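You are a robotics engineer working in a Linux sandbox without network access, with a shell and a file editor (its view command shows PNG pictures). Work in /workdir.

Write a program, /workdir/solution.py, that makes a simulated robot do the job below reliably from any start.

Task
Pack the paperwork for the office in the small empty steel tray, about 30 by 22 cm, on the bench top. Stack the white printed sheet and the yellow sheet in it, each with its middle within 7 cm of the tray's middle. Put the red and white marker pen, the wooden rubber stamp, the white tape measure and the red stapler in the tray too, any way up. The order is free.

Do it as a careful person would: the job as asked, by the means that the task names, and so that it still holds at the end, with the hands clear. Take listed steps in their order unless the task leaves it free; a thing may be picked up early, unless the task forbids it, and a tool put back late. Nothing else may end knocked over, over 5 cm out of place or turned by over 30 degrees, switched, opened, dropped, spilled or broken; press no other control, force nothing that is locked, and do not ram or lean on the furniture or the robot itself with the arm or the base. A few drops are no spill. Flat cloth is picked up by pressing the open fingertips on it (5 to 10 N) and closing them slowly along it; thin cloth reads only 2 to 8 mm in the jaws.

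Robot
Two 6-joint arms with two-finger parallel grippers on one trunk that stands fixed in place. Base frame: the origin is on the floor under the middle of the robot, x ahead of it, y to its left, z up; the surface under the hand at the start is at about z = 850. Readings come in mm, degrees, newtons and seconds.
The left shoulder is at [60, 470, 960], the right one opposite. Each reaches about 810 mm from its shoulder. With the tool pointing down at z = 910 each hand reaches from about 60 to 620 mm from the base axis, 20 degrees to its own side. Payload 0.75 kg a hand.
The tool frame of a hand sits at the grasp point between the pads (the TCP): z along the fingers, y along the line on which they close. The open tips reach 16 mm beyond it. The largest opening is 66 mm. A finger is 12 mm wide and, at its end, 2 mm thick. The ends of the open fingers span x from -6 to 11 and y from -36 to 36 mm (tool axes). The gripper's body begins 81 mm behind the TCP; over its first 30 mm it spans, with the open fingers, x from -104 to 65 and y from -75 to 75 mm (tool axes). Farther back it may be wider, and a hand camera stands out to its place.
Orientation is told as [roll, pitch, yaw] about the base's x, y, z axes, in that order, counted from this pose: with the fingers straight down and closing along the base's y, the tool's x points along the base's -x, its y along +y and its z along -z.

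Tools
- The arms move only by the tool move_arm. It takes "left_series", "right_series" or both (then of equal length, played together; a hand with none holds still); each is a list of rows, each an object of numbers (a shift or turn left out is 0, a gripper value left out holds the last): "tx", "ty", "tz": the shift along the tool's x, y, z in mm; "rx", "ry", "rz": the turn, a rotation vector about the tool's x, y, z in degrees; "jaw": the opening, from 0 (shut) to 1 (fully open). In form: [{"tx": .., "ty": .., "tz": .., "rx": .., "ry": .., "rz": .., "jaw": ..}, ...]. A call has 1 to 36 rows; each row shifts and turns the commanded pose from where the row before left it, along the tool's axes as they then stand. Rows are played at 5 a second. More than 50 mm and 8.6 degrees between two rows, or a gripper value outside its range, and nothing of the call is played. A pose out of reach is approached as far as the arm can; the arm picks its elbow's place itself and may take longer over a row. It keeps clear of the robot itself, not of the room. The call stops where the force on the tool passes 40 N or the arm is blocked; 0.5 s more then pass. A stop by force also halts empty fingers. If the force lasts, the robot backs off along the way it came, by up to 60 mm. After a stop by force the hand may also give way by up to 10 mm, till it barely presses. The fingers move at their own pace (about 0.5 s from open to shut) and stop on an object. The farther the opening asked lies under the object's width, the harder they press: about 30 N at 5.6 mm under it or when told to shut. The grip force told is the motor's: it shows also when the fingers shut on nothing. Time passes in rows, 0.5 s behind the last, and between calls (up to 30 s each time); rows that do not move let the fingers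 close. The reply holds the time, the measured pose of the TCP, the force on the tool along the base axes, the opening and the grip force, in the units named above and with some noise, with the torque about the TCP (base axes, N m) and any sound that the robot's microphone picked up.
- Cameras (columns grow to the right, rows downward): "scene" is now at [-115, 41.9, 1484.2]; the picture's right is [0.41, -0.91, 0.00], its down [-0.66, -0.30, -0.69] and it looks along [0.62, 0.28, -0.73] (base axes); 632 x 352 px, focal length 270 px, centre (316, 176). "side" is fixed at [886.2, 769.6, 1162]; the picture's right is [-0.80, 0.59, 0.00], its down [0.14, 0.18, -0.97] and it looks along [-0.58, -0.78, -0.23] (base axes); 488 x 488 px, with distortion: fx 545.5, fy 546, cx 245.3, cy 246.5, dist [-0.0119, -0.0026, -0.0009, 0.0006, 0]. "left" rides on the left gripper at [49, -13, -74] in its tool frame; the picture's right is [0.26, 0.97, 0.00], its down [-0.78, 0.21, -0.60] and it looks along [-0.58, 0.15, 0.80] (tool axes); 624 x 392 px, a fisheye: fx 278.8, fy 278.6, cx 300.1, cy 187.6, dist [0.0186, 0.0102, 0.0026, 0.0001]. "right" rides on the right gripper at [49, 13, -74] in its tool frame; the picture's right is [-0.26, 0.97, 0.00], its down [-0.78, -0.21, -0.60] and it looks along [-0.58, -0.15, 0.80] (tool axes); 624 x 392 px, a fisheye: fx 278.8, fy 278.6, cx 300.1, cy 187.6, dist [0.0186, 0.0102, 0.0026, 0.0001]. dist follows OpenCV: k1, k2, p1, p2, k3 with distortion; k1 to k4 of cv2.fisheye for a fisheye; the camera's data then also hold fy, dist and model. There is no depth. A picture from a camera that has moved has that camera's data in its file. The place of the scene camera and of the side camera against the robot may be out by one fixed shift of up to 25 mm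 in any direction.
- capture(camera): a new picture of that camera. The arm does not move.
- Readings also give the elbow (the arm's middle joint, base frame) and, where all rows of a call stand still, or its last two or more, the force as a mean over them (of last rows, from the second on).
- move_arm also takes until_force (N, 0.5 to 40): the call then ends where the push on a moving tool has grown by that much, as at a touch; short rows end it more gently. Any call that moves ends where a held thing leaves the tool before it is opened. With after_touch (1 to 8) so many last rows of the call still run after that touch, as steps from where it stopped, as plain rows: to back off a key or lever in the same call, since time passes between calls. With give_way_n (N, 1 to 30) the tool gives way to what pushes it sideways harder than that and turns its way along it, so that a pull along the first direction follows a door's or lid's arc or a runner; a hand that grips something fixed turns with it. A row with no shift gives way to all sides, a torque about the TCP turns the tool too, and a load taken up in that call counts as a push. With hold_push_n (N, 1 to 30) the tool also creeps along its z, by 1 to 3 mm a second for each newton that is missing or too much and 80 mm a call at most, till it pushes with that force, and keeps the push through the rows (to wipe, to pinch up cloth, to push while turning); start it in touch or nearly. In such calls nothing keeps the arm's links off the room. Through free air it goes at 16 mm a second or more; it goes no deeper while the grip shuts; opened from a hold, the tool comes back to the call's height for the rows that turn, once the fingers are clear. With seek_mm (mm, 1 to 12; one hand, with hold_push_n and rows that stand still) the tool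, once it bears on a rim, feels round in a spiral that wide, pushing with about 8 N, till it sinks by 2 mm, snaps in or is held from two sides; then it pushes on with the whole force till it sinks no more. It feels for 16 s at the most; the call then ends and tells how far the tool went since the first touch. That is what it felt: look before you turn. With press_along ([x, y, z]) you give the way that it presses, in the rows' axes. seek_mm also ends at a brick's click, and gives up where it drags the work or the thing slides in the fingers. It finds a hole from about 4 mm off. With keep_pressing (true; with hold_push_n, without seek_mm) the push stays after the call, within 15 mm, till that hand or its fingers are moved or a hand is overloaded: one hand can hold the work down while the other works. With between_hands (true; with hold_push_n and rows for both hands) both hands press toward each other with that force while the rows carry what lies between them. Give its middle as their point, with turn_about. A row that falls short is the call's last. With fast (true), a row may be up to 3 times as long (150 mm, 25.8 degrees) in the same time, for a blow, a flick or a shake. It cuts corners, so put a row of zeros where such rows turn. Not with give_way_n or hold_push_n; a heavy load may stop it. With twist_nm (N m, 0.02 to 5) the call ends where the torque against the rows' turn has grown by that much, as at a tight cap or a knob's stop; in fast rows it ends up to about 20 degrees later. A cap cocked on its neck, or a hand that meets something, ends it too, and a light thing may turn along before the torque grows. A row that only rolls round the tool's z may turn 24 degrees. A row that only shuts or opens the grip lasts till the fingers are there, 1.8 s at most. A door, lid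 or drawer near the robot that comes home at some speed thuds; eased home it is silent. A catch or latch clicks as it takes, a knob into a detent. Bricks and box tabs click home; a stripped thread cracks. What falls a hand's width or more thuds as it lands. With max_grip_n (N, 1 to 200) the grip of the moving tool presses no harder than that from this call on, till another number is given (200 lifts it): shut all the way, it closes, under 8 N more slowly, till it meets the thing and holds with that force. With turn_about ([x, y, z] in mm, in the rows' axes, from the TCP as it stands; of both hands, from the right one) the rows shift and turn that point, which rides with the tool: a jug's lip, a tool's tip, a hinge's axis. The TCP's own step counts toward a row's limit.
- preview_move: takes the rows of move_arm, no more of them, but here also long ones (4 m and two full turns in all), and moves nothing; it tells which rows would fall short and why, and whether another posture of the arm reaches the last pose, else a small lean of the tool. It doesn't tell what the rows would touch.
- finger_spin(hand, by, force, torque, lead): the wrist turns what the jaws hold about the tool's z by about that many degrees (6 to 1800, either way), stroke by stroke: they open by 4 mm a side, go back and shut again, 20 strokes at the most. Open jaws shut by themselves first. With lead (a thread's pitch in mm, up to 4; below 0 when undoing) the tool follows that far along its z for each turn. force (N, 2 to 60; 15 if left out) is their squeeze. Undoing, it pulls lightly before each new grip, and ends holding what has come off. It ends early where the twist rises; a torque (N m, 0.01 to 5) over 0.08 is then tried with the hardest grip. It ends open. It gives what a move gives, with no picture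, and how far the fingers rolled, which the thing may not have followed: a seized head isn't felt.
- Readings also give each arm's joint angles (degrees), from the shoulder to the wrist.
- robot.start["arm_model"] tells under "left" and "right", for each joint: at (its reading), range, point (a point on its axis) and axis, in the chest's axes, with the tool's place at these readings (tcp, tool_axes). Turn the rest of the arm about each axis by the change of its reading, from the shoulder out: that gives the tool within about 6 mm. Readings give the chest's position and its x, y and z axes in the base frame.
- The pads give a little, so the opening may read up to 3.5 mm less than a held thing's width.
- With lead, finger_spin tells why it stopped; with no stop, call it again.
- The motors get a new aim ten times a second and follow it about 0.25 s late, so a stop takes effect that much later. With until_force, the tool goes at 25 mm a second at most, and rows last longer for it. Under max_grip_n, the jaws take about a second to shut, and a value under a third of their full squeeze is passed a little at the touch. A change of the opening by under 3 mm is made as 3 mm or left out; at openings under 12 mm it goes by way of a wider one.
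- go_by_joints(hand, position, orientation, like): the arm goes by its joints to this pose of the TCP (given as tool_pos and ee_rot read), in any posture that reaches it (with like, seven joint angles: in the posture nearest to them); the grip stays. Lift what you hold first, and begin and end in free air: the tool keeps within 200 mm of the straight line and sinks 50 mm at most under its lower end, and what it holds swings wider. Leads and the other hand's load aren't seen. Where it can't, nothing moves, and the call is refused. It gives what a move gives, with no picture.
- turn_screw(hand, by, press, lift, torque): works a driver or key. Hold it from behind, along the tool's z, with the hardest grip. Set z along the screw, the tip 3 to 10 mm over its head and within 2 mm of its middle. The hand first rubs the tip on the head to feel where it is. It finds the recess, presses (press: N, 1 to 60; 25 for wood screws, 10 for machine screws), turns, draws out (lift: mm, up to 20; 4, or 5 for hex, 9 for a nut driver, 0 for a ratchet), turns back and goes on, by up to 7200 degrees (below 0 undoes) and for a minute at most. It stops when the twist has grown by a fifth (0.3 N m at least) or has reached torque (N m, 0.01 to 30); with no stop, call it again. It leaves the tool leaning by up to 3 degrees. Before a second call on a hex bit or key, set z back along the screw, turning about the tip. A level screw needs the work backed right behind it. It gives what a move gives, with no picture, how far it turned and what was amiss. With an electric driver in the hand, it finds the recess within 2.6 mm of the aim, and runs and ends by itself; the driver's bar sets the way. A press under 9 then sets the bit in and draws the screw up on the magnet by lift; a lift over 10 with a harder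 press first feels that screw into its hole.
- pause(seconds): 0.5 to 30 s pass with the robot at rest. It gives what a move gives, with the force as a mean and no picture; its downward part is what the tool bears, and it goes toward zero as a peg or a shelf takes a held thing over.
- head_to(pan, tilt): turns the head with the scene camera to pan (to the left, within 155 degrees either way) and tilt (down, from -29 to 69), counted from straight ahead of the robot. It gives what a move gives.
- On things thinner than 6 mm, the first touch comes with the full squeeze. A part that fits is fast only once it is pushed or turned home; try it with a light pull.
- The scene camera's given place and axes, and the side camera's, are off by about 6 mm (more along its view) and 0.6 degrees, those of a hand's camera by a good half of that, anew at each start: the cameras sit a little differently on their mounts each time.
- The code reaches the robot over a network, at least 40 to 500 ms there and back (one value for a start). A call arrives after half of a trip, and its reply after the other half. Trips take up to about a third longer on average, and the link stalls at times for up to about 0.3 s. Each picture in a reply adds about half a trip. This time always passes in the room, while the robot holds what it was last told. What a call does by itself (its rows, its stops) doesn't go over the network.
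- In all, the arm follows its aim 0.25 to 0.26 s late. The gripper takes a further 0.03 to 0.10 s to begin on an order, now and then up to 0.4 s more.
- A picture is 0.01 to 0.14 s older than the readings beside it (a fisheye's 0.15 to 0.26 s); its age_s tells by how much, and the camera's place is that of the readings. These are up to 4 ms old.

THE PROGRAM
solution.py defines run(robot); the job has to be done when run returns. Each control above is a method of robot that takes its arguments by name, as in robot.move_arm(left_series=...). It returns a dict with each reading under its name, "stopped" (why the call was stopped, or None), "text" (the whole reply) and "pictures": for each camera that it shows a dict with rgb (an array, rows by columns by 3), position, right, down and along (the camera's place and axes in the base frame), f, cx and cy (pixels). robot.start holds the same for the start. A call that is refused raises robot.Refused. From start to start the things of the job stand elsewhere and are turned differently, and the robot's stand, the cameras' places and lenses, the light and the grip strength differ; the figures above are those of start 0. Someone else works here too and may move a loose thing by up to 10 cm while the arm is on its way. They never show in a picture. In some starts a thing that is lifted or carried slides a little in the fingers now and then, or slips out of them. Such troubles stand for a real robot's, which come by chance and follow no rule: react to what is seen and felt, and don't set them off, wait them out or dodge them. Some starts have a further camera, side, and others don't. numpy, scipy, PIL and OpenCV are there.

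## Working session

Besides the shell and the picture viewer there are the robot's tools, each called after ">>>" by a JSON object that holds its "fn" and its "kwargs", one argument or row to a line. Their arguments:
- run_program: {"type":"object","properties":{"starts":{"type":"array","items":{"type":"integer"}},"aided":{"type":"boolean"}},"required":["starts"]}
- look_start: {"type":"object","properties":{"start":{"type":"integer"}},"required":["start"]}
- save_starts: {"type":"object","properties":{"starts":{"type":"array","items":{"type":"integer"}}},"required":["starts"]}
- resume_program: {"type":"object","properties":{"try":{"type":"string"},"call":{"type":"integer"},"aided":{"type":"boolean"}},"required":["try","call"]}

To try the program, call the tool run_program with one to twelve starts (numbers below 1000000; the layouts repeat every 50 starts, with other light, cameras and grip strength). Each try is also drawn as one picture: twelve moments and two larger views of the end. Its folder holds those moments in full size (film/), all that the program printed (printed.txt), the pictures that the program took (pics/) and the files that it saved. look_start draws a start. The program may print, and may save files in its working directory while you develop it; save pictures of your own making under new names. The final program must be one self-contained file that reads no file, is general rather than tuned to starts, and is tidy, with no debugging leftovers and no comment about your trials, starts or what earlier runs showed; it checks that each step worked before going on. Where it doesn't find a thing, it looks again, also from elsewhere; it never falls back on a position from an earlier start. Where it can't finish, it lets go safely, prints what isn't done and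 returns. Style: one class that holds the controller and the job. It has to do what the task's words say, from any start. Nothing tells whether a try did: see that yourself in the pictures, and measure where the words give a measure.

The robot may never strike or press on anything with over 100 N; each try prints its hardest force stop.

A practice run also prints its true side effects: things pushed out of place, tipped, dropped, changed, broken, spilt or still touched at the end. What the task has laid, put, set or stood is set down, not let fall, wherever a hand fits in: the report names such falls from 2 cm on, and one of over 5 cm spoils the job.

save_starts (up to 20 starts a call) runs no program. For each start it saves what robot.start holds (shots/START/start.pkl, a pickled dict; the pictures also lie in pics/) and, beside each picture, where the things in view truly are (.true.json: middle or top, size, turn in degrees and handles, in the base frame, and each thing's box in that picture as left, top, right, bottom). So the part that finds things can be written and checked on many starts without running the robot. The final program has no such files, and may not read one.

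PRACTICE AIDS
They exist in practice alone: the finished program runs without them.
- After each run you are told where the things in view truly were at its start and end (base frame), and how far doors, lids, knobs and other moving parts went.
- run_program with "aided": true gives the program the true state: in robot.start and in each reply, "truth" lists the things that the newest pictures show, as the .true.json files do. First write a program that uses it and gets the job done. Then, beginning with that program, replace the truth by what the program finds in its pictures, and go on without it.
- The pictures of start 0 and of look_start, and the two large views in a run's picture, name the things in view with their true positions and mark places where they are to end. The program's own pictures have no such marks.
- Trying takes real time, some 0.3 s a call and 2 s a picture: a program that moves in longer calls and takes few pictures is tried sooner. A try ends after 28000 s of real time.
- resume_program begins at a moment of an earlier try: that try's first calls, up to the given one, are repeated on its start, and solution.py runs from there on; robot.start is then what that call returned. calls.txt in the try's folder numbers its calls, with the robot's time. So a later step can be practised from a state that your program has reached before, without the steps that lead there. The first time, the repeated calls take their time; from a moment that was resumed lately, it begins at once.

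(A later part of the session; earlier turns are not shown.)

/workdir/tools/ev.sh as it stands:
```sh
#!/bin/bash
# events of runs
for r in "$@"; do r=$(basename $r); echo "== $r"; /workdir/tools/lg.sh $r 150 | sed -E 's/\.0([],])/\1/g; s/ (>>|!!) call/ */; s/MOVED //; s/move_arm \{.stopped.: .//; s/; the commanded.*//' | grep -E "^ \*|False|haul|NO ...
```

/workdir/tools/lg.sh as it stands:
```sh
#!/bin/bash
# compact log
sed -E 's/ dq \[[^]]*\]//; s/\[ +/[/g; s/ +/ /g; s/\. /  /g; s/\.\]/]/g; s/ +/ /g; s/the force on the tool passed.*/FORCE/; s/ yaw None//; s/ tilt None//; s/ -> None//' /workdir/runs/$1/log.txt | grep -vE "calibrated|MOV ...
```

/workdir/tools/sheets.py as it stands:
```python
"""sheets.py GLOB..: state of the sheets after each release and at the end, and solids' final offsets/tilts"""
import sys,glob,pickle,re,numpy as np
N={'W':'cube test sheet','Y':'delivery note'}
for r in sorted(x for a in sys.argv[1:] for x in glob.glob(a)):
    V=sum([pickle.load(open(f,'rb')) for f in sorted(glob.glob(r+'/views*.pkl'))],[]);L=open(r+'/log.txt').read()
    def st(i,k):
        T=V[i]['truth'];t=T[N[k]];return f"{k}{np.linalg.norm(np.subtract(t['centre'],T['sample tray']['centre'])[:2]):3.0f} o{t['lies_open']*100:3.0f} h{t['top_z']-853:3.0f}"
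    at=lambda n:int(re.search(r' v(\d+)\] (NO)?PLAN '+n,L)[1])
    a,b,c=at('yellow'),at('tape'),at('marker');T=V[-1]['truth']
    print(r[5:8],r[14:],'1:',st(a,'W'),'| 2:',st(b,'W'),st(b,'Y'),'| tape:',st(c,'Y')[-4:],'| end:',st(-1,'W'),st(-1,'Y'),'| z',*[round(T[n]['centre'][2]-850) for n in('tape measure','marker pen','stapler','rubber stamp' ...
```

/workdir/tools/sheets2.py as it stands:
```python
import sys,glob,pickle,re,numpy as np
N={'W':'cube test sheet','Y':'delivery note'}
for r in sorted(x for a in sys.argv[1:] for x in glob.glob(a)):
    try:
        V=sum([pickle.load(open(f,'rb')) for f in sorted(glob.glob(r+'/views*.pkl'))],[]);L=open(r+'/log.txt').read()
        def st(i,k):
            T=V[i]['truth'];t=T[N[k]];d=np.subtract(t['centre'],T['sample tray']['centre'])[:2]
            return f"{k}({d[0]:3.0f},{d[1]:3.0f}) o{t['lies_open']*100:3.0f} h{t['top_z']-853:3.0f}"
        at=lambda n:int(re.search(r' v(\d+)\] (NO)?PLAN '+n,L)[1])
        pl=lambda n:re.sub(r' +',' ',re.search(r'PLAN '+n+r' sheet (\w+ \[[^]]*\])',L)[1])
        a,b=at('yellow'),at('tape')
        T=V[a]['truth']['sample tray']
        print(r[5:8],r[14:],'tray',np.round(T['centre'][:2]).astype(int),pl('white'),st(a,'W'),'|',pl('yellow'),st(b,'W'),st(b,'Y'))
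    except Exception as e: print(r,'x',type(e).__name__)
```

```bash
cd /workdir; python3 tools/sheets.py 'runs/040*' | cut -c1-170; python3 tools/sheets4.py 'runs/040*' | head -4; N=10 tools/ev.sh runs/040* | cut -c1-140
```

```text
040 100 1: W  2 o 88 h 52 | 2: W 25 o 91 h 27 Y 19 o 90 h 40 | tape: h 54 | end: W 27 o 97 h 25 Y 28 o 88 h 41 | z 38 13 22 43
040 101 1: W  0 o 89 h 30 | 2: W 29 o 93 h 21 Y 22 o 90 h 37 | tape: h 38 | end: W 18 o 96 h 24 Y 15 o 85 h 41 | z 38 13 21 44
040 102 1: W  1 o 93 h 21 | 2: W 26 o 94 h 17 Y 20 o 90 h 35 | tape: h 34 | end: W 21 o 96 h 18 Y 17 o 88 h 34 | z 38 13 21 43
040 103 1: W  7 o 90 h 27 | 2: W 38 o 94 h 21 Y 25 o 90 h 34 | tape: h 32 | end: W 43 o 98 h 13 Y 25 o 89 h 19 | z 38 12 25 43
040 104 1: W 12 o 91 h 24 | 2: W 41 o 92 h 22 Y 24 o 89 h 41 | tape: h 39 | end: W 44 o 96 h 28 Y 23 o 87 h 44 | z 38 12 23 43
040 105 1: W 19 o 96 h 30 | 2: W 19 o 99 h 25 Y  4 o 91 h 35 | tape: h 33 | end: W 20 o100 h  6 Y  1 o 95 h 21 | z 38 13 23 43
040_start101 white left [10 off 6 7 42 70 83 101 77
040_start103 white left [30 off 3 7 53 69 90 96 80
040_start105 yellow left [0 off 2 12 53 57 82 94 79
040_start100 white left [-10 off 0 3 88 57 147 93 92
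== 040_start100
 * 72 stopped in row 4 (left hand): the held thing left the tool
[84 194s v31] spot white sheet True [400 218] yaw 147 att 0 score 0.00 | truth d [8 19] z 863.0 open 0.88 top 905.0
[102 239s v34] spot yellow sheet True [427 214] yaw 98 att 0 score 0.00 | truth d [18 14] z 868.0 open 0.9 top 893.0
 * 112 stopped in row 9 (left hand): the held thing left the tool
[112 265s v36] lifted False left at [569.2 249.9 976.5] err [0 0 0] [0 0 0] F [-2.2, 1.4, 0] w 0.0 22.4
[112 265s v36] delivered False left at [569.2 249.9 976.5] err [0 0 0] [0 0 0] F [-2.2, 1.4, 0] w 0.0 22.4
[123 289s v39] spot tape measure True [577 248] yaw 270 att 0 score 0.64 | truth d [3 -4] z 883.0 yaw -91.0 tilt 1
 * 158 stopped in row 1 (right hand): FORCE
 * 175 marker pen [307, 172, 863] -> [285, 172, 864] yaw 90.0 -> 90.0 tilt 126
 * 176 marker pen [285, 172, 864] -> [276, 172, 863] yaw 90.0 -> 90.0 tilt 179
== 040_start101
[82 190s v31] spot white sheet True [408 201] yaw 46 att 0 score 0.00 | truth d [18 1] z 859.0 open 0.89 top 883.0
[100 236s v34] spot yellow sheet True [409 191] yaw 11 att 0 score 0.00 | truth d [-3 -10] z 865.0 open 0.9 top 890.0
[131 308s v41] check tray False [380 200] yaw 360 att 0 score 0.29 | truth d [-10 -0] z 872.0 yaw 0.0 tilt 0 shift [-4.5 1.5] [-26 14]
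 * 139 stopped in row 4 (right hand): FORCE
== 040_start102
[82 178s v31] spot white sheet True [425 196] yaw 99 att 0 score 0.00 | truth d [34 -3] z 857.0 open 0.93 top 874.0
[100 225s v34] spot yellow sheet True [422 194] yaw 9 att 0 score 0.00 | truth d [12 -9] z 865.0 open 0.9 top 888.0
 * 158 stopped in row 4 (right hand): FORCE
[177 383s v50] confirm stamp False [497 126] yaw 26 att 0 score 0.73 | truth d [9 -13] z 893.0 yaw 23.0 tilt 1 shift [6 -10.5] [6 -10]
[183 398s v53] spot stamp True [492 132] yaw 24 att 0 score 0.84 | truth d [4 -7] z 893.0 yaw 23.0 tilt 1
== 040_start103
[82 188s v31] spot white sheet True [398 157] yaw 85 att 0 score 0.00 | truth d [15 5] z 858.0 open 0.9 top 880.0
[100 237s v34] spot yellow sheet True [357 131] yaw 21 att 0 score 0.00 | truth d [-8 -19] z 865.0 open 0.9 top 887.0
[131 307s v41] check tray False [377 150] yaw 2 att 0 score 0.30 | truth d [-13 0] z 872.0 yaw 0.0 tilt 0 shift [-9 -3] [-12 -2]
 * 145 stapler [523, -141, 866] -> [499, -91, 866] yaw -10.0 -> 2.0 tilt 0
[146 338s v44] down False right at [527.5 -136.8 909.5] err [2.4 1 13.6] [0.7 -1.5 -0.4] F [-1.9, -0.1, 18.8] w 60.7 0.0
[146 338s v44] held False right at [527.5 -136.8 909.5] err [2.4 1 13.6] [0.7 -1.5 -0.4] F [-1.9, -0.1, 18.8] w 60.7 0.0
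[155 357s v47] spot stapler True [500 -86] yaw 3 att 0 score 0.84 | truth d [0 3] z 866.0 yaw 3.0 tilt 0
 * 168 marker pen [280, 135, 862] -> [273, 134, 863] yaw -75.0 -> -72.0 tilt 62
[173 399s v51] confirm stapler False [375 145] yaw 78 att 0 score 0.43 | truth d [-0 7] z 875.0 yaw 80.0 tilt 16 shift [16.5 6 ] [18 6]
[182 423s v54] spot stapler True [380 142] yaw 82 att 0 score 0.77 | truth d [5 4] z 875.0 yaw 80.0 tilt 16
== 040_start104
[81 169s v31] spot white sheet True [374 92] yaw 4 att 0 score 0.00 | truth d [-6 -2] z 857.0 open 0.91 top 877.0
[102 218s v34] spot yellow sheet True [355 71] yaw 22 att 0 score 0.00 | truth d [-11 -25] z 867.0 open 0.89 top 894.0
 * 122 marker pen [434, -409, 859] -> [489, -386, 860] yaw 70.0 -> 62.0 tilt 81
 * 123 marker pen [489, -386, 860] -> [519, -374, 860] yaw 62.0 -> 52.0 tilt 90
[125 262s v39] confirm marker False [436 -409] yaw 75 att 0 score -0.00 | truth d [-84 -35] z 860.0 yaw 52.0 tilt 90 shift [1.5 0 ] [70 26]
[131 273s v42] spot marker True [519 -373] yaw 53 att 0 score 0.86 | truth d [0 1] z 860.0 yaw 52.0 tilt 90
[149 310s v46] confirm marker False [302 91] yaw 102 att 0 score 0.16 | truth d [20 8] z 862.0 yaw 107.0 tilt 145 shift [0 6] [-24 0]
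[158 332s v49] spot marker True [278 82] yaw 106 att 0 score 0.63 | truth d [-4 -1] z 862.0 yaw 107.0 tilt 145
 * 173 marker pen [279, 85, 862] -> [280, 96, 863] yaw 107.0 -> 106.0 tilt 145
== 040_start105
[76 154s v30] check tray False [445 150] yaw 0 att 0 score 0.17 | truth d [5 0] z 872.0 yaw 0.0 tilt 0 shift [3 1.5] [-26 -56]
[83 168s v32] spot white sheet False None
[89 182s v35] spot white sheet True [416 132] yaw 46 att 0 score 0.00 | truth d [-33 -1] z 860.0 open 0.96 top 883.0
 * 97 stopped in row 6 (left hand): the held thing left the tool
[109 231s v38] spot yellow sheet True [443 141] yaw 22 att 0 score 0.00 | truth d [0 -11] z 864.0 open 0.91 top 888.0
 * 119 stopped in row 9 (left hand): FORCE
 * 120 stopped in row 5 (left hand): FORCE
[122 257s v40] hauled left at [727.2 213.8 916.5] err [5 3 7.9] [0.3 -1.1 -0.2] F [23.9, -13, -5.4] w 31.6 22.2
[131 274s v42] confirm tape measure False [529 183] yaw 66 att 0 score 0.27 | truth d [11 5] z 888.0 yaw 55.0 tilt 1 shift [16.5 6 ] [24 6]
[137 287s v45] spot tape measure True [522 176] yaw 55 att 0 score 0.71 | truth d [4 -2] z 888.0 yaw 55.0 tilt 1
```

>>> {"fn": "run_program", "kwargs": {
  "starts": [106,107,108,109,111,112],
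  "aided": true
}}

```text
start 106: the program ran to its end; ended at 366 s after 190 calls; force stops 2, the hardest at 40 N; side effects: none; picture: runs/041_start106/film.png
truly, at the start (base frame, mm): cube test sheet middle [360.0, -90.0, 850.0], its own corners [[443.0, 8.0, 850.0], [295.0, 21.0, 850.0], [277.0, -188.0, 850.0], [425.0, -201.0, 850.0]], 100% lying open; sample tray middle [390.0, 150.0, 872.0], turned 0.0 degrees; delivery note middle [360.0, 390.0, 850.0], its own corners [[421.0, 503.0, 850.0], [274.0, 485.0, 850.0], [299.0, 277.0, 850.0], [446.0, 295.0, 850.0]], 100% lying open; marker pen middle [524.0, -263.0, 859.0], turned -30.0 degrees; rubber stamp middle [295.0, -238.0, 889.0], turned -48.0 degrees; stapler middle [530.0, -128.0, 866.0], turned -179.0 degrees; tape measure middle [577.0, 370.0, 883.0], turned 62.0 degrees; stapler arm middle [529.0, -128.0, 891.0], turned to -0.0 degrees (shut 0.0, open 9.0); rebound hammer plunger middle [650.0, 267.0, 875.0], slid to -0.0 (shut 0.0, open 60.0); mould oil pot middle [680.0, 130.0, 872.0], turned -90.0 degrees; rebound hammer middle [650.0, 420.0, 877.0], turned -90.0 degrees
truly, at the end (base frame, mm): cube test sheet middle [320.0, 138.0, 862.0], its own corners [[243.0, 223.0, 891.0], [227.0, 78.0, 909.0], [415.0, 57.0, 854.0], [423.0, 205.0, 854.0]], 90% lying open; sample tray middle [390.0, 150.0, 872.0], turned 0.0 degrees; delivery note middle [342.0, 141.0, 859.0], its own corners [[442.0, 74.0, 854.0], [433.0, 222.0, 855.0], [249.0, 209.0, 878.0], [255.0, 61.0, 878.0]], 91% lying open; marker pen middle [288.0, 142.0, 864.0], turned -82.0 degrees; rubber stamp middle [487.0, 95.0, 893.0], turned 8.0 degrees; stapler middle [365.0, 145.0, 871.0], turned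 -105.0 degrees; tape measure middle [451.0, 170.0, 888.0], turned 36.0 degrees; probe thermometer middle [290.0, -670.0, 860.0], turned -90.0 degrees; mould of fresh concrete middle [590.0, -550.0, 906.0], turned -90.0 degrees; cover meter middle [400.0, -731.0, 893.0], turned -90.0 degrees; rebound hammer middle [650.0, 420.0, 877.0], turned -90.0 degrees; mould of fresh concrete middle [590.0, -720.0, 906.0], turned -90.0 degrees; duster middle [365.0, 815.0, 863.0], its own corners [[427.0, 887.0, 852.0], [437.0, 812.0, 856.0], [282.0, 773.0, 851.0], [316.0, 868.0, 851.0]], 36% lying open; bench scale tare button middle [694.0, -410.0, 914.0], slid to -0.0 (shut 0.0, open 2.0); stapler arm middle [366.0, 143.0, 896.0], turned to -0.0 degrees (shut 0.0, open 9.0); rebound hammer plunger middle [650.0, 267.0, 875.0], slid to -0.0 (shut 0.0, open 60.0)
truly, parts that move: stapler arm turns from 0 (shut) to 9 (open) degrees: -0 at the start, -0 to -0 on the way, -0 at the end; rebound hammer plunger slides from 0 (shut) to 60 (open) mm: -0 at the start, -0 to -0 on the way, -0 at the end; bench scale tare button slides from 0 (shut) to 2 (open) mm: -0 at the start, -0 to -0 on the way, -0 at the end; ultrasonic pulse tester sliding probe slides from 0 (shut) to 46 (open) mm: 0 at the start, 0 to 0 on the way, 0 at the end; ultrasonic pulse tester power switch turns from 0 (shut) to 60 (open) degrees: 0 at the start, 0 to 0 on the way, 0 at the end; ultrasonic pulse tester pulse button slides from 0 (shut) to 4 (open) mm: -0 at the start, -0 to -0 on the way, -0 at the end; cube height gauge jaw slides from 0 (shut) to 80 (open) mm: 0.3 at the start, 0.3 to 0.3 on the way, 0.3 at the end; tag printer print button slides from 0 (shut) to 4 (open) mm: -0 at the start, -0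 to -0 on the way, -0 at the end
Everything is in the tray.

start 107: the program ran to its end; ended at 484 s after 203 calls; force stops 4, the hardest at 40 N; side effects: none; picture: runs/041_start107/film.png
truly, at the start (base frame, mm): cube test sheet middle [360.0, -90.0, 850.0], its own corners [[443.0, 8.0, 850.0], [295.0, 21.0, 850.0], [277.0, -188.0, 850.0], [425.0, -201.0, 850.0]], 100% lying open; sample tray middle [390.0, 150.0, 872.0], turned 0.0 degrees; delivery note middle [360.0, 390.0, 850.0], its own corners [[421.0, 503.0, 850.0], [274.0, 485.0, 850.0], [299.0, 277.0, 850.0], [446.0, 295.0, 850.0]], 100% lying open; marker pen middle [451.0, -326.0, 859.0], turned 125.0 degrees; rubber stamp middle [335.0, -269.0, 889.0], turned -64.0 degrees; stapler middle [591.0, -237.0, 866.0], turned 74.0 degrees; tape measure middle [541.0, 350.0, 883.0], turned 75.0 degrees; stapler arm middle [591.0, -236.0, 891.0], turned to -0.0 degrees (shut 0.0, open 9.0); rebound hammer plunger middle [650.0, 267.0, 875.0], slid to -0.0 (shut 0.0, open 60.0); mould oil pot middle [680.0, 130.0, 872.0], turned -90.0 degrees
truly, at the end (base frame, mm): cube test sheet middle [371.0, 155.0, 858.0], its own corners [[321.0, 256.0, 856.0], [255.0, 123.0, 854.0], [451.0, 65.0, 859.0], [468.0, 212.0, 854.0]], 89% lying open; sample tray middle [390.0, 150.0, 872.0], turned 0.0 degrees; delivery note middle [367.0, 148.0, 863.0], its own corners [[472.0, 93.0, 854.0], [441.0, 237.0, 857.0], [268.0, 209.0, 855.0], [286.0, 62.0, 854.0]], 89% lying open; marker pen middle [262.0, 127.0, 862.0], turned 100.0 degrees; rubber stamp middle [487.0, 94.0, 893.0], turned -50.0 degrees; stapler middle [322.0, 133.0, 871.0], turned 90.0 degrees; tape measure middle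 [460.0, 192.0, 888.0], turned 60.0 degrees; probe thermometer middle [290.0, -670.0, 860.0], turned -90.0 degrees; mould of fresh concrete middle [590.0, -550.0, 906.0], turned -90.0 degrees; cover meter middle [400.0, -731.0, 893.0], turned -90.0 degrees; mould of fresh concrete middle [590.0, -720.0, 906.0], turned -90.0 degrees; rebound hammer middle [650.0, 420.0, 877.0], turned -90.0 degrees; duster middle [365.0, 815.0, 863.0], its own corners [[427.0, 887.0, 852.0], [437.0, 812.0, 856.0], [282.0, 773.0, 851.0], [316.0, 868.0, 851.0]], 36% lying open; stapler arm middle [321.0, 134.0, 896.0], turned to -0.0 degrees (shut 0.0, open 9.0); concrete cube middle [350.0, -900.0, 900.0], turned -90.0 degrees; rebound hammer plunger middle [650.0, 267.0, 875.0], slid to -0.0 (shut 0.0, open 60.0)
truly, parts that move: stapler arm turns from 0 (shut) to 9 (open) degrees: -0 at the start, -0 to -0 on the way, -0 at the end; rebound hammer plunger slides from 0 (shut) to 60 (open) mm: -0 at the start, -0 to -0 on the way, -0 at the end; bench scale tare button slides from 0 (shut) to 2 (open) mm: -0 at the start, -0 to -0 on the way, -0 at the end; ultrasonic pulse tester sliding probe slides from 0 (shut) to 46 (open) mm: 0 at the start, 0 to 0 on the way, 0 at the end; ultrasonic pulse tester power switch turns from 0 (shut) to 60 (open) degrees: 0 at the start, 0 to 0 on the way, 0 at the end; ultrasonic pulse tester pulse button slides from 0 (shut) to 4 (open) mm: -0 at the start, -0 to -0 on the way, -0 at the end; cube height gauge jaw slides from 0 (shut) to 80 (open) mm: 0.3 at the start, 0.3 to 0.3 on the way, 0.3 at the end; tag printer lid turns from 0 (shut) to 85 (open) degrees: -0 at the start, -0 to -0 on the way, -0 at the end
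Everything is in the tray.

start 108: the program ran to its end; ended at 423 s after 209 calls; force stops 0; side effects: none; picture: runs/041_start108/film.png
truly, at the start (base frame, mm): cube test sheet middle [360.0, -140.0, 850.0], its own corners [[443.0, -42.0, 850.0], [295.0, -29.0, 850.0], [277.0, -238.0, 850.0], [425.0, -251.0, 850.0]], 100% lying open; sample tray middle [471.0, 103.0, 872.0], turned -1.0 degrees; delivery note middle [360.0, 340.0, 850.0], its own corners [[421.0, 453.0, 850.0], [274.0, 435.0, 850.0], [299.0, 227.0, 850.0], [446.0, 245.0, 850.0]], 100% lying open; marker pen middle [564.0, -324.0, 859.0], turned 107.0 degrees; rubber stamp middle [341.0, -311.0, 889.0], turned 81.0 degrees; stapler middle [669.0, -172.0, 866.0], turned -150.0 degrees; tape measure middle [565.0, 283.0, 883.0], turned 49.0 degrees; rebound hammer plunger middle [650.0, 217.0, 875.0], slid to -0.0 (shut 0.0, open 60.0); mould oil pot middle [680.0, 80.0, 872.0], turned -90.0 degrees; stapler arm middle [668.0, -173.0, 891.0], turned to -0.0 degrees (shut 0.0, open 9.0); rebound hammer middle [650.0, 370.0, 877.0], turned -90.0 degrees
truly, at the end (base frame, mm): cube test sheet middle [433.0, 96.0, 857.0], its own corners [[343.0, 178.0, 854.0], [334.0, 30.0, 854.0], [519.0, 13.0, 867.0], [537.0, 158.0, 854.0]], 93% lying open; sample tray middle [471.0, 103.0, 872.0], turned -1.0 degrees; delivery note middle [447.0, 108.0, 861.0], its own corners [[547.0, 44.0, 856.0], [529.0, 191.0, 854.0], [353.0, 176.0, 855.0], [362.0, 28.0, 855.0]], 89% lying open; marker pen middle [344.0, 89.0, 863.0], turned 96.0 degrees; rubber stamp middle [570.0, 48.0, 893.0], turned 89.0 degrees; stapler middle [398.0, 99.0, 872.0], turned -90.0 degrees; tape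 measure middle [514.0, 146.0, 888.0], turned 30.0 degrees; probe thermometer middle [290.0, -720.0, 860.0], turned -90.0 degrees; mould of fresh concrete middle [590.0, -600.0, 906.0], turned -90.0 degrees; duster middle [365.0, 765.0, 863.0], its own corners [[427.0, 837.0, 852.0], [437.0, 762.0, 856.0], [282.0, 723.0, 851.0], [316.0, 818.0, 851.0]], 36% lying open; cover meter middle [400.0, -781.0, 893.0], turned -90.0 degrees; rebound hammer middle [650.0, 370.0, 877.0], turned -90.0 degrees; bench scale tare button middle [694.0, -460.0, 914.0], slid to -0.0 (shut 0.0, open 2.0); mould of fresh concrete middle [590.0, -770.0, 906.0], turned -90.0 degrees
truly, parts that move: rebound hammer plunger slides from 0 (shut) to 60 (open) mm: -0 at the start, -0 to -0 on the way, -0 at the end; stapler arm turns from 0 (shut) to 9 (open) degrees: -0 at the start, -0 to -0 on the way, -0 at the end; bench scale tare button slides from 0 (shut) to 2 (open) mm: -0 at the start, -0 to -0 on the way, -0 at the end; ultrasonic pulse tester sliding probe slides from 0 (shut) to 46 (open) mm: 0 at the start, 0 to 0 on the way, 0 at the end; ultrasonic pulse tester power switch turns from 0 (shut) to 60 (open) degrees: 0 at the start, 0 to 0 on the way, 0 at the end; ultrasonic pulse tester pulse button slides from 0 (shut) to 4 (open) mm: -0 at the start, -0 to -0 on the way, -0 at the end; cube height gauge jaw slides from 0 (shut) to 80 (open) mm: 0.3 at the start, 0.3 to 0.3 on the way, 0.3 at the end; tag printer lid turns from 0 (shut) to 85 (open) degrees: -0 at the start, -0 to -0 on the way, -0 at the end
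Everything is in the tray.

start 109: the program ran to its end; ended at 480 s after 196 calls; force stops 1, the hardest at 40 N; side effects: none; picture: runs/041_start109/film.png
truly, at the start (base frame, mm): cube test sheet middle [360.0, -90.0, 850.0], its own corners [[443.0, 8.0, 850.0], [295.0, 21.0, 850.0], [277.0, -188.0, 850.0], [425.0, -201.0, 850.0]], 100% lying open; sample tray middle [390.0, 150.0, 872.0], turned 0.0 degrees; delivery note middle [360.0, 390.0, 850.0], its own corners [[421.0, 503.0, 850.0], [274.0, 485.0, 850.0], [299.0, 277.0, 850.0], [446.0, 295.0, 850.0]], 100% lying open; marker pen middle [568.0, -239.0, 859.0], turned -52.0 degrees; rubber stamp middle [287.0, -353.0, 889.0], turned 35.0 degrees; stapler middle [623.0, -49.0, 866.0], turned -30.0 degrees; tape measure middle [597.0, 231.0, 883.0], turned -36.0 degrees; stapler arm middle [624.0, -50.0, 891.0], turned to -0.0 degrees (shut 0.0, open 9.0); rebound hammer plunger middle [650.0, 267.0, 875.0], slid to -0.0 (shut 0.0, open 60.0); mould oil pot middle [680.0, 130.0, 872.0], turned -90.0 degrees
truly, at the end (base frame, mm): cube test sheet middle [427.0, 161.0, 857.0], its own corners [[519.0, 82.0, 857.0], [533.0, 229.0, 854.0], [324.0, 235.0, 854.0], [330.0, 87.0, 854.0]], 97% lying open; sample tray middle [390.0, 150.0, 872.0], turned 0.0 degrees; delivery note middle [412.0, 154.0, 862.0], its own corners [[518.0, 99.0, 855.0], [487.0, 244.0, 858.0], [314.0, 211.0, 854.0], [332.0, 66.0, 857.0]], 90% lying open; marker pen middle [282.0, 140.0, 862.0], turned 60.0 degrees; rubber stamp middle [274.0, 224.0, 870.0], turned 41.0 degrees; stapler middle [448.0, 119.0, 876.0], turned -1.0 degrees; tape measure middle [462.0, 192.0, 888.0], turned -45.0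 degrees; probe thermometer middle [290.0, -670.0, 860.0], turned -90.0 degrees; mould of fresh concrete middle [590.0, -550.0, 906.0], turned -90.0 degrees; cover meter middle [400.0, -731.0, 893.0], turned -90.0 degrees; mould of fresh concrete middle [590.0, -720.0, 906.0], turned -90.0 degrees; duster middle [365.0, 815.0, 863.0], its own corners [[427.0, 887.0, 852.0], [437.0, 812.0, 856.0], [282.0, 773.0, 851.0], [316.0, 868.0, 851.0]], 36% lying open; rebound hammer middle [650.0, 420.0, 877.0], turned -90.0 degrees; bench scale tare button middle [694.0, -410.0, 914.0], slid to -0.0 (shut 0.0, open 2.0); concrete cube middle [350.0, -900.0, 900.0], turned -90.0 degrees
truly, parts that move: stapler arm turns from 0 (shut) to 9 (open) degrees: -0 at the start, -0 to -0 on the way, -0 at the end; rebound hammer plunger slides from 0 (shut) to 60 (open) mm: -0 at the start, -0 to -0 on the way, -0 at the end; bench scale tare button slides from 0 (shut) to 2 (open) mm: -0 at the start, -0 to -0 on the way, -0 at the end; ultrasonic pulse tester sliding probe slides from 0 (shut) to 46 (open) mm: 0 at the start, 0 to 0 on the way, 0 at the end; ultrasonic pulse tester power switch turns from 0 (shut) to 60 (open) degrees: 0 at the start, 0 to 0 on the way, 0 at the end; ultrasonic pulse tester pulse button slides from 0 (shut) to 4 (open) mm: -0 at the start, -0 to -0 on the way, -0 at the end; cube height gauge jaw slides from 0 (shut) to 80 (open) mm: 0.3 at the start, 0.3 to 0.3 on the way, 0.3 at the end; tag printer lid turns from 0 (shut) to 85 (open) degrees: -0 at the start, -0 to -0 on the way, -0 at the end
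Everything is in the tray.

start 111: the program ran to its end; ended at 393 s after 193 calls; force stops 0; side effects: none; picture: runs/041_start111/film.png
truly, at the start (base frame, mm): cube test sheet middle [410.0, -140.0, 850.0], its own corners [[493.0, -42.0, 850.0], [345.0, -29.0, 850.0], [327.0, -238.0, 850.0], [475.0, -251.0, 850.0]], 100% lying open; sample tray middle [399.0, 94.0, 872.0], turned -2.0 degrees; delivery note middle [410.0, 340.0, 850.0], its own corners [[471.0, 453.0, 850.0], [324.0, 435.0, 850.0], [349.0, 227.0, 850.0], [496.0, 245.0, 850.0]], 100% lying open; marker pen middle [544.0, -370.0, 859.0], turned 154.0 degrees; rubber stamp middle [388.0, -390.0, 889.0], turned 82.0 degrees; stapler middle [669.0, -159.0, 866.0], turned -158.0 degrees; tape measure middle [589.0, 193.0, 883.0], turned -98.0 degrees; stapler arm middle [668.0, -160.0, 891.0], turned to -0.0 degrees (shut 0.0, open 9.0)
truly, at the end (base frame, mm): cube test sheet middle [353.0, 92.0, 857.0], its own corners [[256.0, 171.0, 854.0], [250.0, 23.0, 854.0], [451.0, 12.0, 854.0], [460.0, 160.0, 854.0]], 99% lying open; sample tray middle [399.0, 94.0, 872.0], turned -2.0 degrees; delivery note middle [372.0, 95.0, 862.0], its own corners [[472.0, 27.0, 854.0], [462.0, 175.0, 855.0], [276.0, 161.0, 891.0], [285.0, 14.0, 874.0]], 91% lying open; marker pen middle [263.0, 85.0, 862.0], turned -89.0 degrees; rubber stamp middle [496.0, 40.0, 893.0], turned 128.0 degrees; stapler middle [373.0, 87.0, 873.0], turned -122.0 degrees; tape measure middle [470.0, 120.0, 888.0], turned -91.0 degrees; probe thermometer middle [340.0, -720.0, 860.0], turned -90.0 degrees; duster middle [415.0, 765.0, 863.0], its own corners [[476.0, 837.0, 852.0], [487.0,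 762.0, 856.0], [332.0, 723.0, 851.0], [366.0, 818.0, 851.0]], 36% lying open; mould of fresh concrete middle [640.0, -600.0, 906.0], turned -90.0 degrees; cover meter middle [450.0, -781.0, 893.0], turned -90.0 degrees; mould of fresh concrete middle [640.0, -770.0, 906.0], turned -90.0 degrees; bench scale tare button middle [744.0, -460.0, 914.0], slid to -0.0 (shut 0.0, open 2.0); rebound hammer middle [700.0, 370.0, 877.0], turned -90.0 degrees
truly, parts that move: stapler arm turns from 0 (shut) to 9 (open) degrees: -0 at the start, -0 to -0 on the way, -0 at the end; bench scale tare button slides from 0 (shut) to 2 (open) mm: -0 at the start, -0 to -0 on the way, -0 at the end; rebound hammer plunger slides from 0 (shut) to 60 (open) mm: -0 at the start, -0 to -0 on the way, -0 at the end; ultrasonic pulse tester sliding probe slides from 0 (shut) to 46 (open) mm: 0 at the start, 0 to 0 on the way, 0 at the end; ultrasonic pulse tester power switch turns from 0 (shut) to 60 (open) degrees: 0 at the start, 0 to 0 on the way, 0 at the end; ultrasonic pulse tester pulse button slides from 0 (shut) to 4 (open) mm: -0 at the start, -0 to -0 on the way, -0 at the end; cube height gauge jaw slides from 0 (shut) to 80 (open) mm: 0.3 at the start, 0.3 to 0.3 on the way, 0.3 at the end; tag printer lid turns from 0 (shut) to 85 (open) degrees: -0 at the start, -0 to -0 on the way, -0 at the end
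Everything is in the tray.

start 112: the program ran to its end; ended at 430 s after 225 calls; force stops 0; side effects: none; picture: runs/041_start112/film.png
truly, at the start (base frame, mm): cube test sheet middle [410.0, -40.0, 850.0], its own corners [[493.0, 58.0, 850.0], [345.0, 71.0, 850.0], [327.0, -138.0, 850.0], [475.0, -151.0, 850.0]], 100% lying open; sample tray middle [440.0, 200.0, 872.0], turned 0.0 degrees; delivery note middle [410.0, 440.0, 850.0], its own corners [[471.0, 553.0, 850.0], [324.0, 535.0, 850.0], [349.0, 327.0, 850.0], [496.0, 345.0, 850.0]], 100% lying open; marker pen middle [518.0, -326.0, 859.0], turned -16.0 degrees; rubber stamp middle [382.0, -281.0, 889.0], turned 168.0 degrees; stapler middle [573.0, -107.0, 866.0], turned 171.0 degrees; tape measure middle [641.0, 243.0, 883.0], turned -90.0 degrees; stapler arm middle [572.0, -107.0, 891.0], turned to -0.0 degrees (shut 0.0, open 9.0); rebound hammer plunger middle [700.0, 317.0, 875.0], slid to -0.0 (shut 0.0, open 60.0); mould oil pot middle [730.0, 180.0, 872.0], turned -90.0 degrees
truly, at the end (base frame, mm): cube test sheet middle [478.0, 202.0, 856.0], its own corners [[386.0, 281.0, 854.0], [379.0, 133.0, 854.0], [568.0, 121.0, 854.0], [580.0, 268.0, 854.0]], 94% lying open; sample tray middle [440.0, 200.0, 872.0], turned 0.0 degrees; delivery note middle [466.0, 207.0, 860.0], its own corners [[558.0, 139.0, 854.0], [546.0, 286.0, 854.0], [382.0, 281.0, 854.0], [379.0, 133.0, 854.0]], 85% lying open; marker pen middle [357.0, 214.0, 863.0], turned 61.0 degrees; rubber stamp middle [534.0, 144.0, 894.0], turned -128.0 degrees; stapler middle [388.0, 176.0, 870.0], turned -135.0 degrees; tape measure middle [513.0, 228.0, 888.0], turned -91.0 degrees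; probe thermometer middle [340.0, -620.0, 860.0], turned -90.0 degrees; cover meter middle [450.0, -681.0, 893.0], turned -90.0 degrees; mould of fresh concrete middle [640.0, -500.0, 906.0], turned -90.0 degrees; mould of fresh concrete middle [640.0, -670.0, 906.0], turned -90.0 degrees; stapler arm middle [387.0, 175.0, 896.0], turned to -0.0 degrees (shut 0.0, open 9.0); concrete cube middle [400.0, -850.0, 900.0], turned -90.0 degrees; rebound hammer middle [700.0, 470.0, 877.0], turned -90.0 degrees; duster middle [415.0, 865.0, 863.0], its own corners [[477.0, 937.0, 852.0], [488.0, 862.0, 856.0], [332.0, 823.0, 851.0], [366.0, 918.0, 851.0]], 36% lying open
truly, parts that move: stapler arm turns from 0 (shut) to 9 (open) degrees: -0 at the start, -0 to -0 on the way, -0 at the end; rebound hammer plunger slides from 0 (shut) to 60 (open) mm: -0 at the start, -0 to -0 on the way, -0 at the end; ultrasonic pulse tester sliding probe slides from 0 (shut) to 46 (open) mm: 0 at the start, 0 to 0 on the way, 0 at the end; ultrasonic pulse tester power switch turns from 0 (shut) to 60 (open) degrees: 0 at the start, 0 to 0 on the way, 0 at the end; ultrasonic pulse tester pulse button slides from 0 (shut) to 4 (open) mm: -0 at the start, -0 to -0 on the way, -0 at the end; cube height gauge jaw slides from 0 (shut) to 80 (open) mm: 0.3 at the start, 0.3 to 0.3 on the way, 0.3 at the end; bench scale tare button slides from 0 (shut) to 2 (open) mm: -0 at the start, -0 to -0 on the way, -0 at the end; tag printer print button slides from 0 (shut) to 4 (open) mm: -0 at the start, -0 to -0 on the way, -0 at the end
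Everything is in the tray.
```

```bash
cd /workdir && ls runs | tail -12 && python3 tools/sheets.py 'runs/041*' | head -40; python3 tools/sheets2.py 'runs/041*' | head -30
```

```text
040_start100
040_start101
040_start102
040_start103
040_start104
040_start105
041_start106
041_start107
041_start108
041_start109
041_start111
041_start112
041 106 1: W  9 o 90 h 26 | 2: W 46 o 91 h 24 Y 24 o 90 h 43 | tape: h 38 | end: W 71 o 90 h 56 Y 49 o 91 h 26 | z 38 14 21 43
041 107 1: W 10 o 86 h 40 | 2: W 19 o 88 h 31 Y 22 o 90 h 43 | tape: h 48 | end: W 20 o 89 h 30 Y 23 o 89 h 34 | z 38 12 21 43
041 108 1: W 17 o 94 h 30 | 2: W 41 o 94 h 28 Y 24 o 89 h 44 | tape: h 41 | end: W 39 o 93 h 22 Y 25 o 89 h 32 | z 38 13 22 43
041 109 1: W 23 o 82 h 47 | 2: W 41 o 88 h 28 Y 19 o 90 h 44 | tape: h 54 | end: W 39 o 97 h 12 Y 22 o 90 h 28 | z 38 12 26 20
041 111 1: W 11 o 90 h 24 | 2: W 42 o 92 h 21 Y 25 o 89 h 43 | tape: h 43 | end: W 46 o 99 h 17 Y 27 o 91 h 38 | z 38 12 23 43
041 112 1: W  2 o 90 h 27 | 2: W 40 o 93 h 20 Y 21 o 90 h 35 | tape: h 42 | end: W 38 o 94 h 21 Y 27 o 85 h 36 | z 38 13 20 44
041 106 tray [390 150] left [30 0 0] W( -9, -1) o 90 h 26 | left [0 0 0] W(-46, -4) o 91 h 24 Y(-24, -1) o 90 h 43
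041 107 tray [390 150] left [-30 0 0] W(  4,  9) o 86 h 40 | left [0 0 0] W(-18,  6) o 88 h 31 Y(-22, -3) o 90 h 43
041 108 tray [471 103] right [35 0 0] W(-15, -7) o 94 h 30 | left [0 0 0] W(-40, -8) o 94 h 28 Y(-24,  4) o 89 h 44
041 109 tray [390 150] left [35 0 0] W( 21,  9) o 82 h 47 | left [0 0 0] W( 39, 13) o 88 h 28 Y( 19,  3) o 90 h 44
041 111 tray [399  94] right [-25 0 0] W(-11, -2) o 90 h 24 | left [0 0 0] W(-42, -2) o 92 h 21 Y(-25,  0) o 89 h 43
041 112 tray [440 200] left [20 0 0] W(  0, -2) o 90 h 27 | left [0 0 0] W( 40,  2) o 93 h 20 Y( 21,  4) o 90 h 35
```

```bash
cd /workdir && cat src/60_job.py
```

```text
    # ------------------------------------------------------------------ handling

    def approach(self, plan):
        """Goes over a thing and corrects the grasp by a picture; False if that belies a place that is not sure."""
        hand, thing = plan.hand, self.things[plan.name]
        above = self.raised(hand, plan.place, plan.axes, plan.hover)
        if not self.travel(hand, self.inverse(hand, above, plan.axes)[0]):
            return False
        self.anchor(hand)
        self.set_opening(hand, plan.opening)
        if not self.confirm(plan.name, self.look(hand)):
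            return plan.sure
        seen = self.things[plan.name]
        spin = self.turn("z", seen.yaw - thing.yaw)
        plan.place, plan.axes = seen.place + spin @ (plan.place - thing.place), spin @ plan.axes
        return True

    def lower_to(self, hand, place, axes, leeway):
        """Comes down to a pose in stages, making up for the arm's lag; False if held up by more than the leeway."""
        for rise, step in ((22, 14), (0, 7)):
            self.take_up_lag(hand)
            for _ in range(2):
                if self.line_to(hand, self.raised(hand, place, axes, rise), axes, step):
                    break
            if self.pose(hand)[0][2] > place[2] + rise + leeway:
                return False
        return True

    def slide_on(self, plan):
        """Slides the fingers, tips first, over the tapering top of a thing whose body is too wide for them."""
        top = self.things[plan.name].axes[:, 2]
        return (self.lower_to(plan.hand, plan.place + 22 * top, plan.axes, 12)
                and self.line_to(plan.hand, plan.place - 18 * top, plan.axes, 4))

    def pinch(self, hand):
        """Presses the fingertips on a sheet and slowly closes them along it."""
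        for _ in range(3):
            self.press(hand, SHEET_PRESS)
            if self.set_opening(hand, 0, step=3.4):
                break
        self.press(hand, -SHEET_PRESS)

    def holds(self, plan):
        least, most = (0.5, 8) if plan.flat else (0.6 * plan.width, plan.width + 15)
        return least < self.opening(plan.hand) < most

    def take(self, plan):
        """Comes down on a thing and pinches or grips it; returns whether it is held as planned."""
        hand, too_wide = plan.hand, plan.width == FULL_OPENING
        if not (self.slide_on(plan) if too_wide else self.lower_to(hand, plan.place, plan.axes, 12)):
            return False
        if plan.flat:
            self.pinch(hand)
            return self.holds(plan)
        self.set_opening(hand, plan.width - 4, step=6)
        self.set_opening(hand, 0)
        return self.holds(plan) and (plan.sure or self.off_centre(self.things[plan.name], self.look(hand)) <= 30)

    def haul(self, plan):
        """Slides the held thing a little toward the shoulder, by the freest way."""
        inward = (SHOULDER[plan.hand] - plan.place) * (1, 1, 0)
        angles = np.arange(-45, 46, 15)
        steps = 22 * self.turn("z", angles) @ inward / np.linalg.norm(inward) / np.cos(np.radians(angles))[:, None]
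        gaps = [self.clearance(plan.field, plan.place + n * steps, plan.axes[None], plan.balls) for n in (1, 2)]
        step = steps[np.argmax(np.min(gaps, 0, initial=30) - abs(angles) / 8)]
        self.line_to(plan.hand, plan.place, plan.axes, 7)
        plan.place = plan.place + step
        self.note_shift(plan.name, step[:2])
        self.line_to(plan.hand, plan.place, plan.axes, 4)

    def lift(self, plan):
        """Lifts the held thing to the start of its route; if it is too far out for the shoulder, draws it nearer."""
        hand = plan.hand
        for _ in range(7):
            shoulder = self.joints(hand)[1]
            self.line_to(hand, *self.forward(hand, plan.route[0]), 14)
            if not self.holds(plan):
                break
            if self.joints(hand)[1] < plan.route[0][1] + 2.5:
                self.take_up_lag(hand)
                return True
            if self.joints(hand)[1] < shoulder - 1.5:
                self.take_up_lag(hand)
            else:
                self.haul(plan)
                route = self.route(plan)
                plan.route = plan.route if route is None else route
        return False

    def turn_back(self, plan):
        passed = abs(plan.route - self.goal[plan.hand]).sum(1).argmin()
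        self.pass_along(plan.hand, self.even_path(plan.hand, plan.route[passed::-1]))

    def deliver(self, plan):
        """Carries the held thing along its route and lowers it, to another spot if the tray has been moved."""
        hand = plan.hand
        for _ in range(3):
            if not (self.lift(plan) and self.pass_along(hand, plan.route[1:]) and self.holds(plan)):
                break
            if not (plan.in_tray and self.tray_moved(self.look(hand))):
                place = self.raised(hand, plan.end_place, plan.end_axes, SHEET_CREASE * plan.flat)
                return self.lower_to(hand, place, plan.end_axes, 25) and self.holds(plan)
            self.turn_back(plan)
            amended = self.plan_for(plan.name, [plan])
            if amended is None:
                break
            vars(plan).update(vars(amended))
        return False

    def let_go(self, plan):
        """Opens the fingers gently and withdraws upward."""
        hand = plan.hand
        self.set_opening(hand, max(plan.opening if plan.flat else plan.width, self.opening(hand)) + 18, step=5.5)
        place, axes = self.pose(hand)
        self.line_to(hand, self.raised(hand, place, axes, plan.hover), axes, 14)
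        self.set_opening(hand, FULL_OPENING)

    def check_delivery(self, plan):
        """Looks where a thing that has been set down really lies; if it is hidden, it counts as where it was let go."""
        name, thing, view = plan.name, self.things[plan.name], self.look(plan.hand)
        self.things[name] = laid = self.lay(thing.kind, thing.attitude, plan.end_spot, plan.end_yaw)
        if plan.in_tray:
            self.tray_moved(view)
        if plan.flat:
            self.spot_in(name, [view], laid.spot, 130)
        if not (self.packed(name) if plan.flat else self.confirm(name, view)):
            self.spot_in(name, [view] + self.look_around(laid.spot), laid.spot, 130)
        self.things.setdefault(name, laid)

    def transfer(self, plan):
        """Takes a thing and sets it down as planned (True), or else where it was; then finds out where it is."""
        hand = plan.hand
        taken = self.take(plan)
        delivered = taken and self.deliver(plan)
        if taken and not delivered and self.holds(plan):
            self.turn_back(plan)
            self.lower_to(hand, plan.place, plan.axes, np.inf)
        spot = self.pose(hand)[0][:2]
        self.let_go(plan)
        if delivered:
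            self.check_delivery(plan)
        else:
            self.seek(plan.name, spot)
        return delivered

    # ------------------------------------------------------------------ the job

    def pack(self, name):
        """Sets one thing down in the tray, trying other grasps where one fails."""
        tried, last, set_down = [], None, True
        for _ in range(ATTEMPTS):
            if not {name, "tray"} <= set(self.things) or (self.packed(name) and set_down):
                return
            thing, plan = self.things[name], self.plan(name, tried)
            if plan is None:
                return
            plan.sure = last is not None and self.apart(last, thing) < 30  # a closer look has borne out its place
            last = thing
            if self.approach(plan):
                tried.append((plan.hand, plan.place, plan.axes))
                set_down = self.transfer(plan)
            else:
                self.seek(name, thing.spot)

    def do_job(self):
        self.take_stock()
        for group in (SHEETS, SOLIDS):
            for name in group:
                self.pack(name)
            if not all(map(self.packed, group)):
                self.take_stock()
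                for name in group:
                    self.pack(name)
        for hand in HANDS:
            self.travel(hand, PARKED)
        left_out = [name for name in ITEMS if not self.packed(name)]
        print("Not in the tray: " + ", ".join(left_out) if left_out else "Everything is in the tray.")
```

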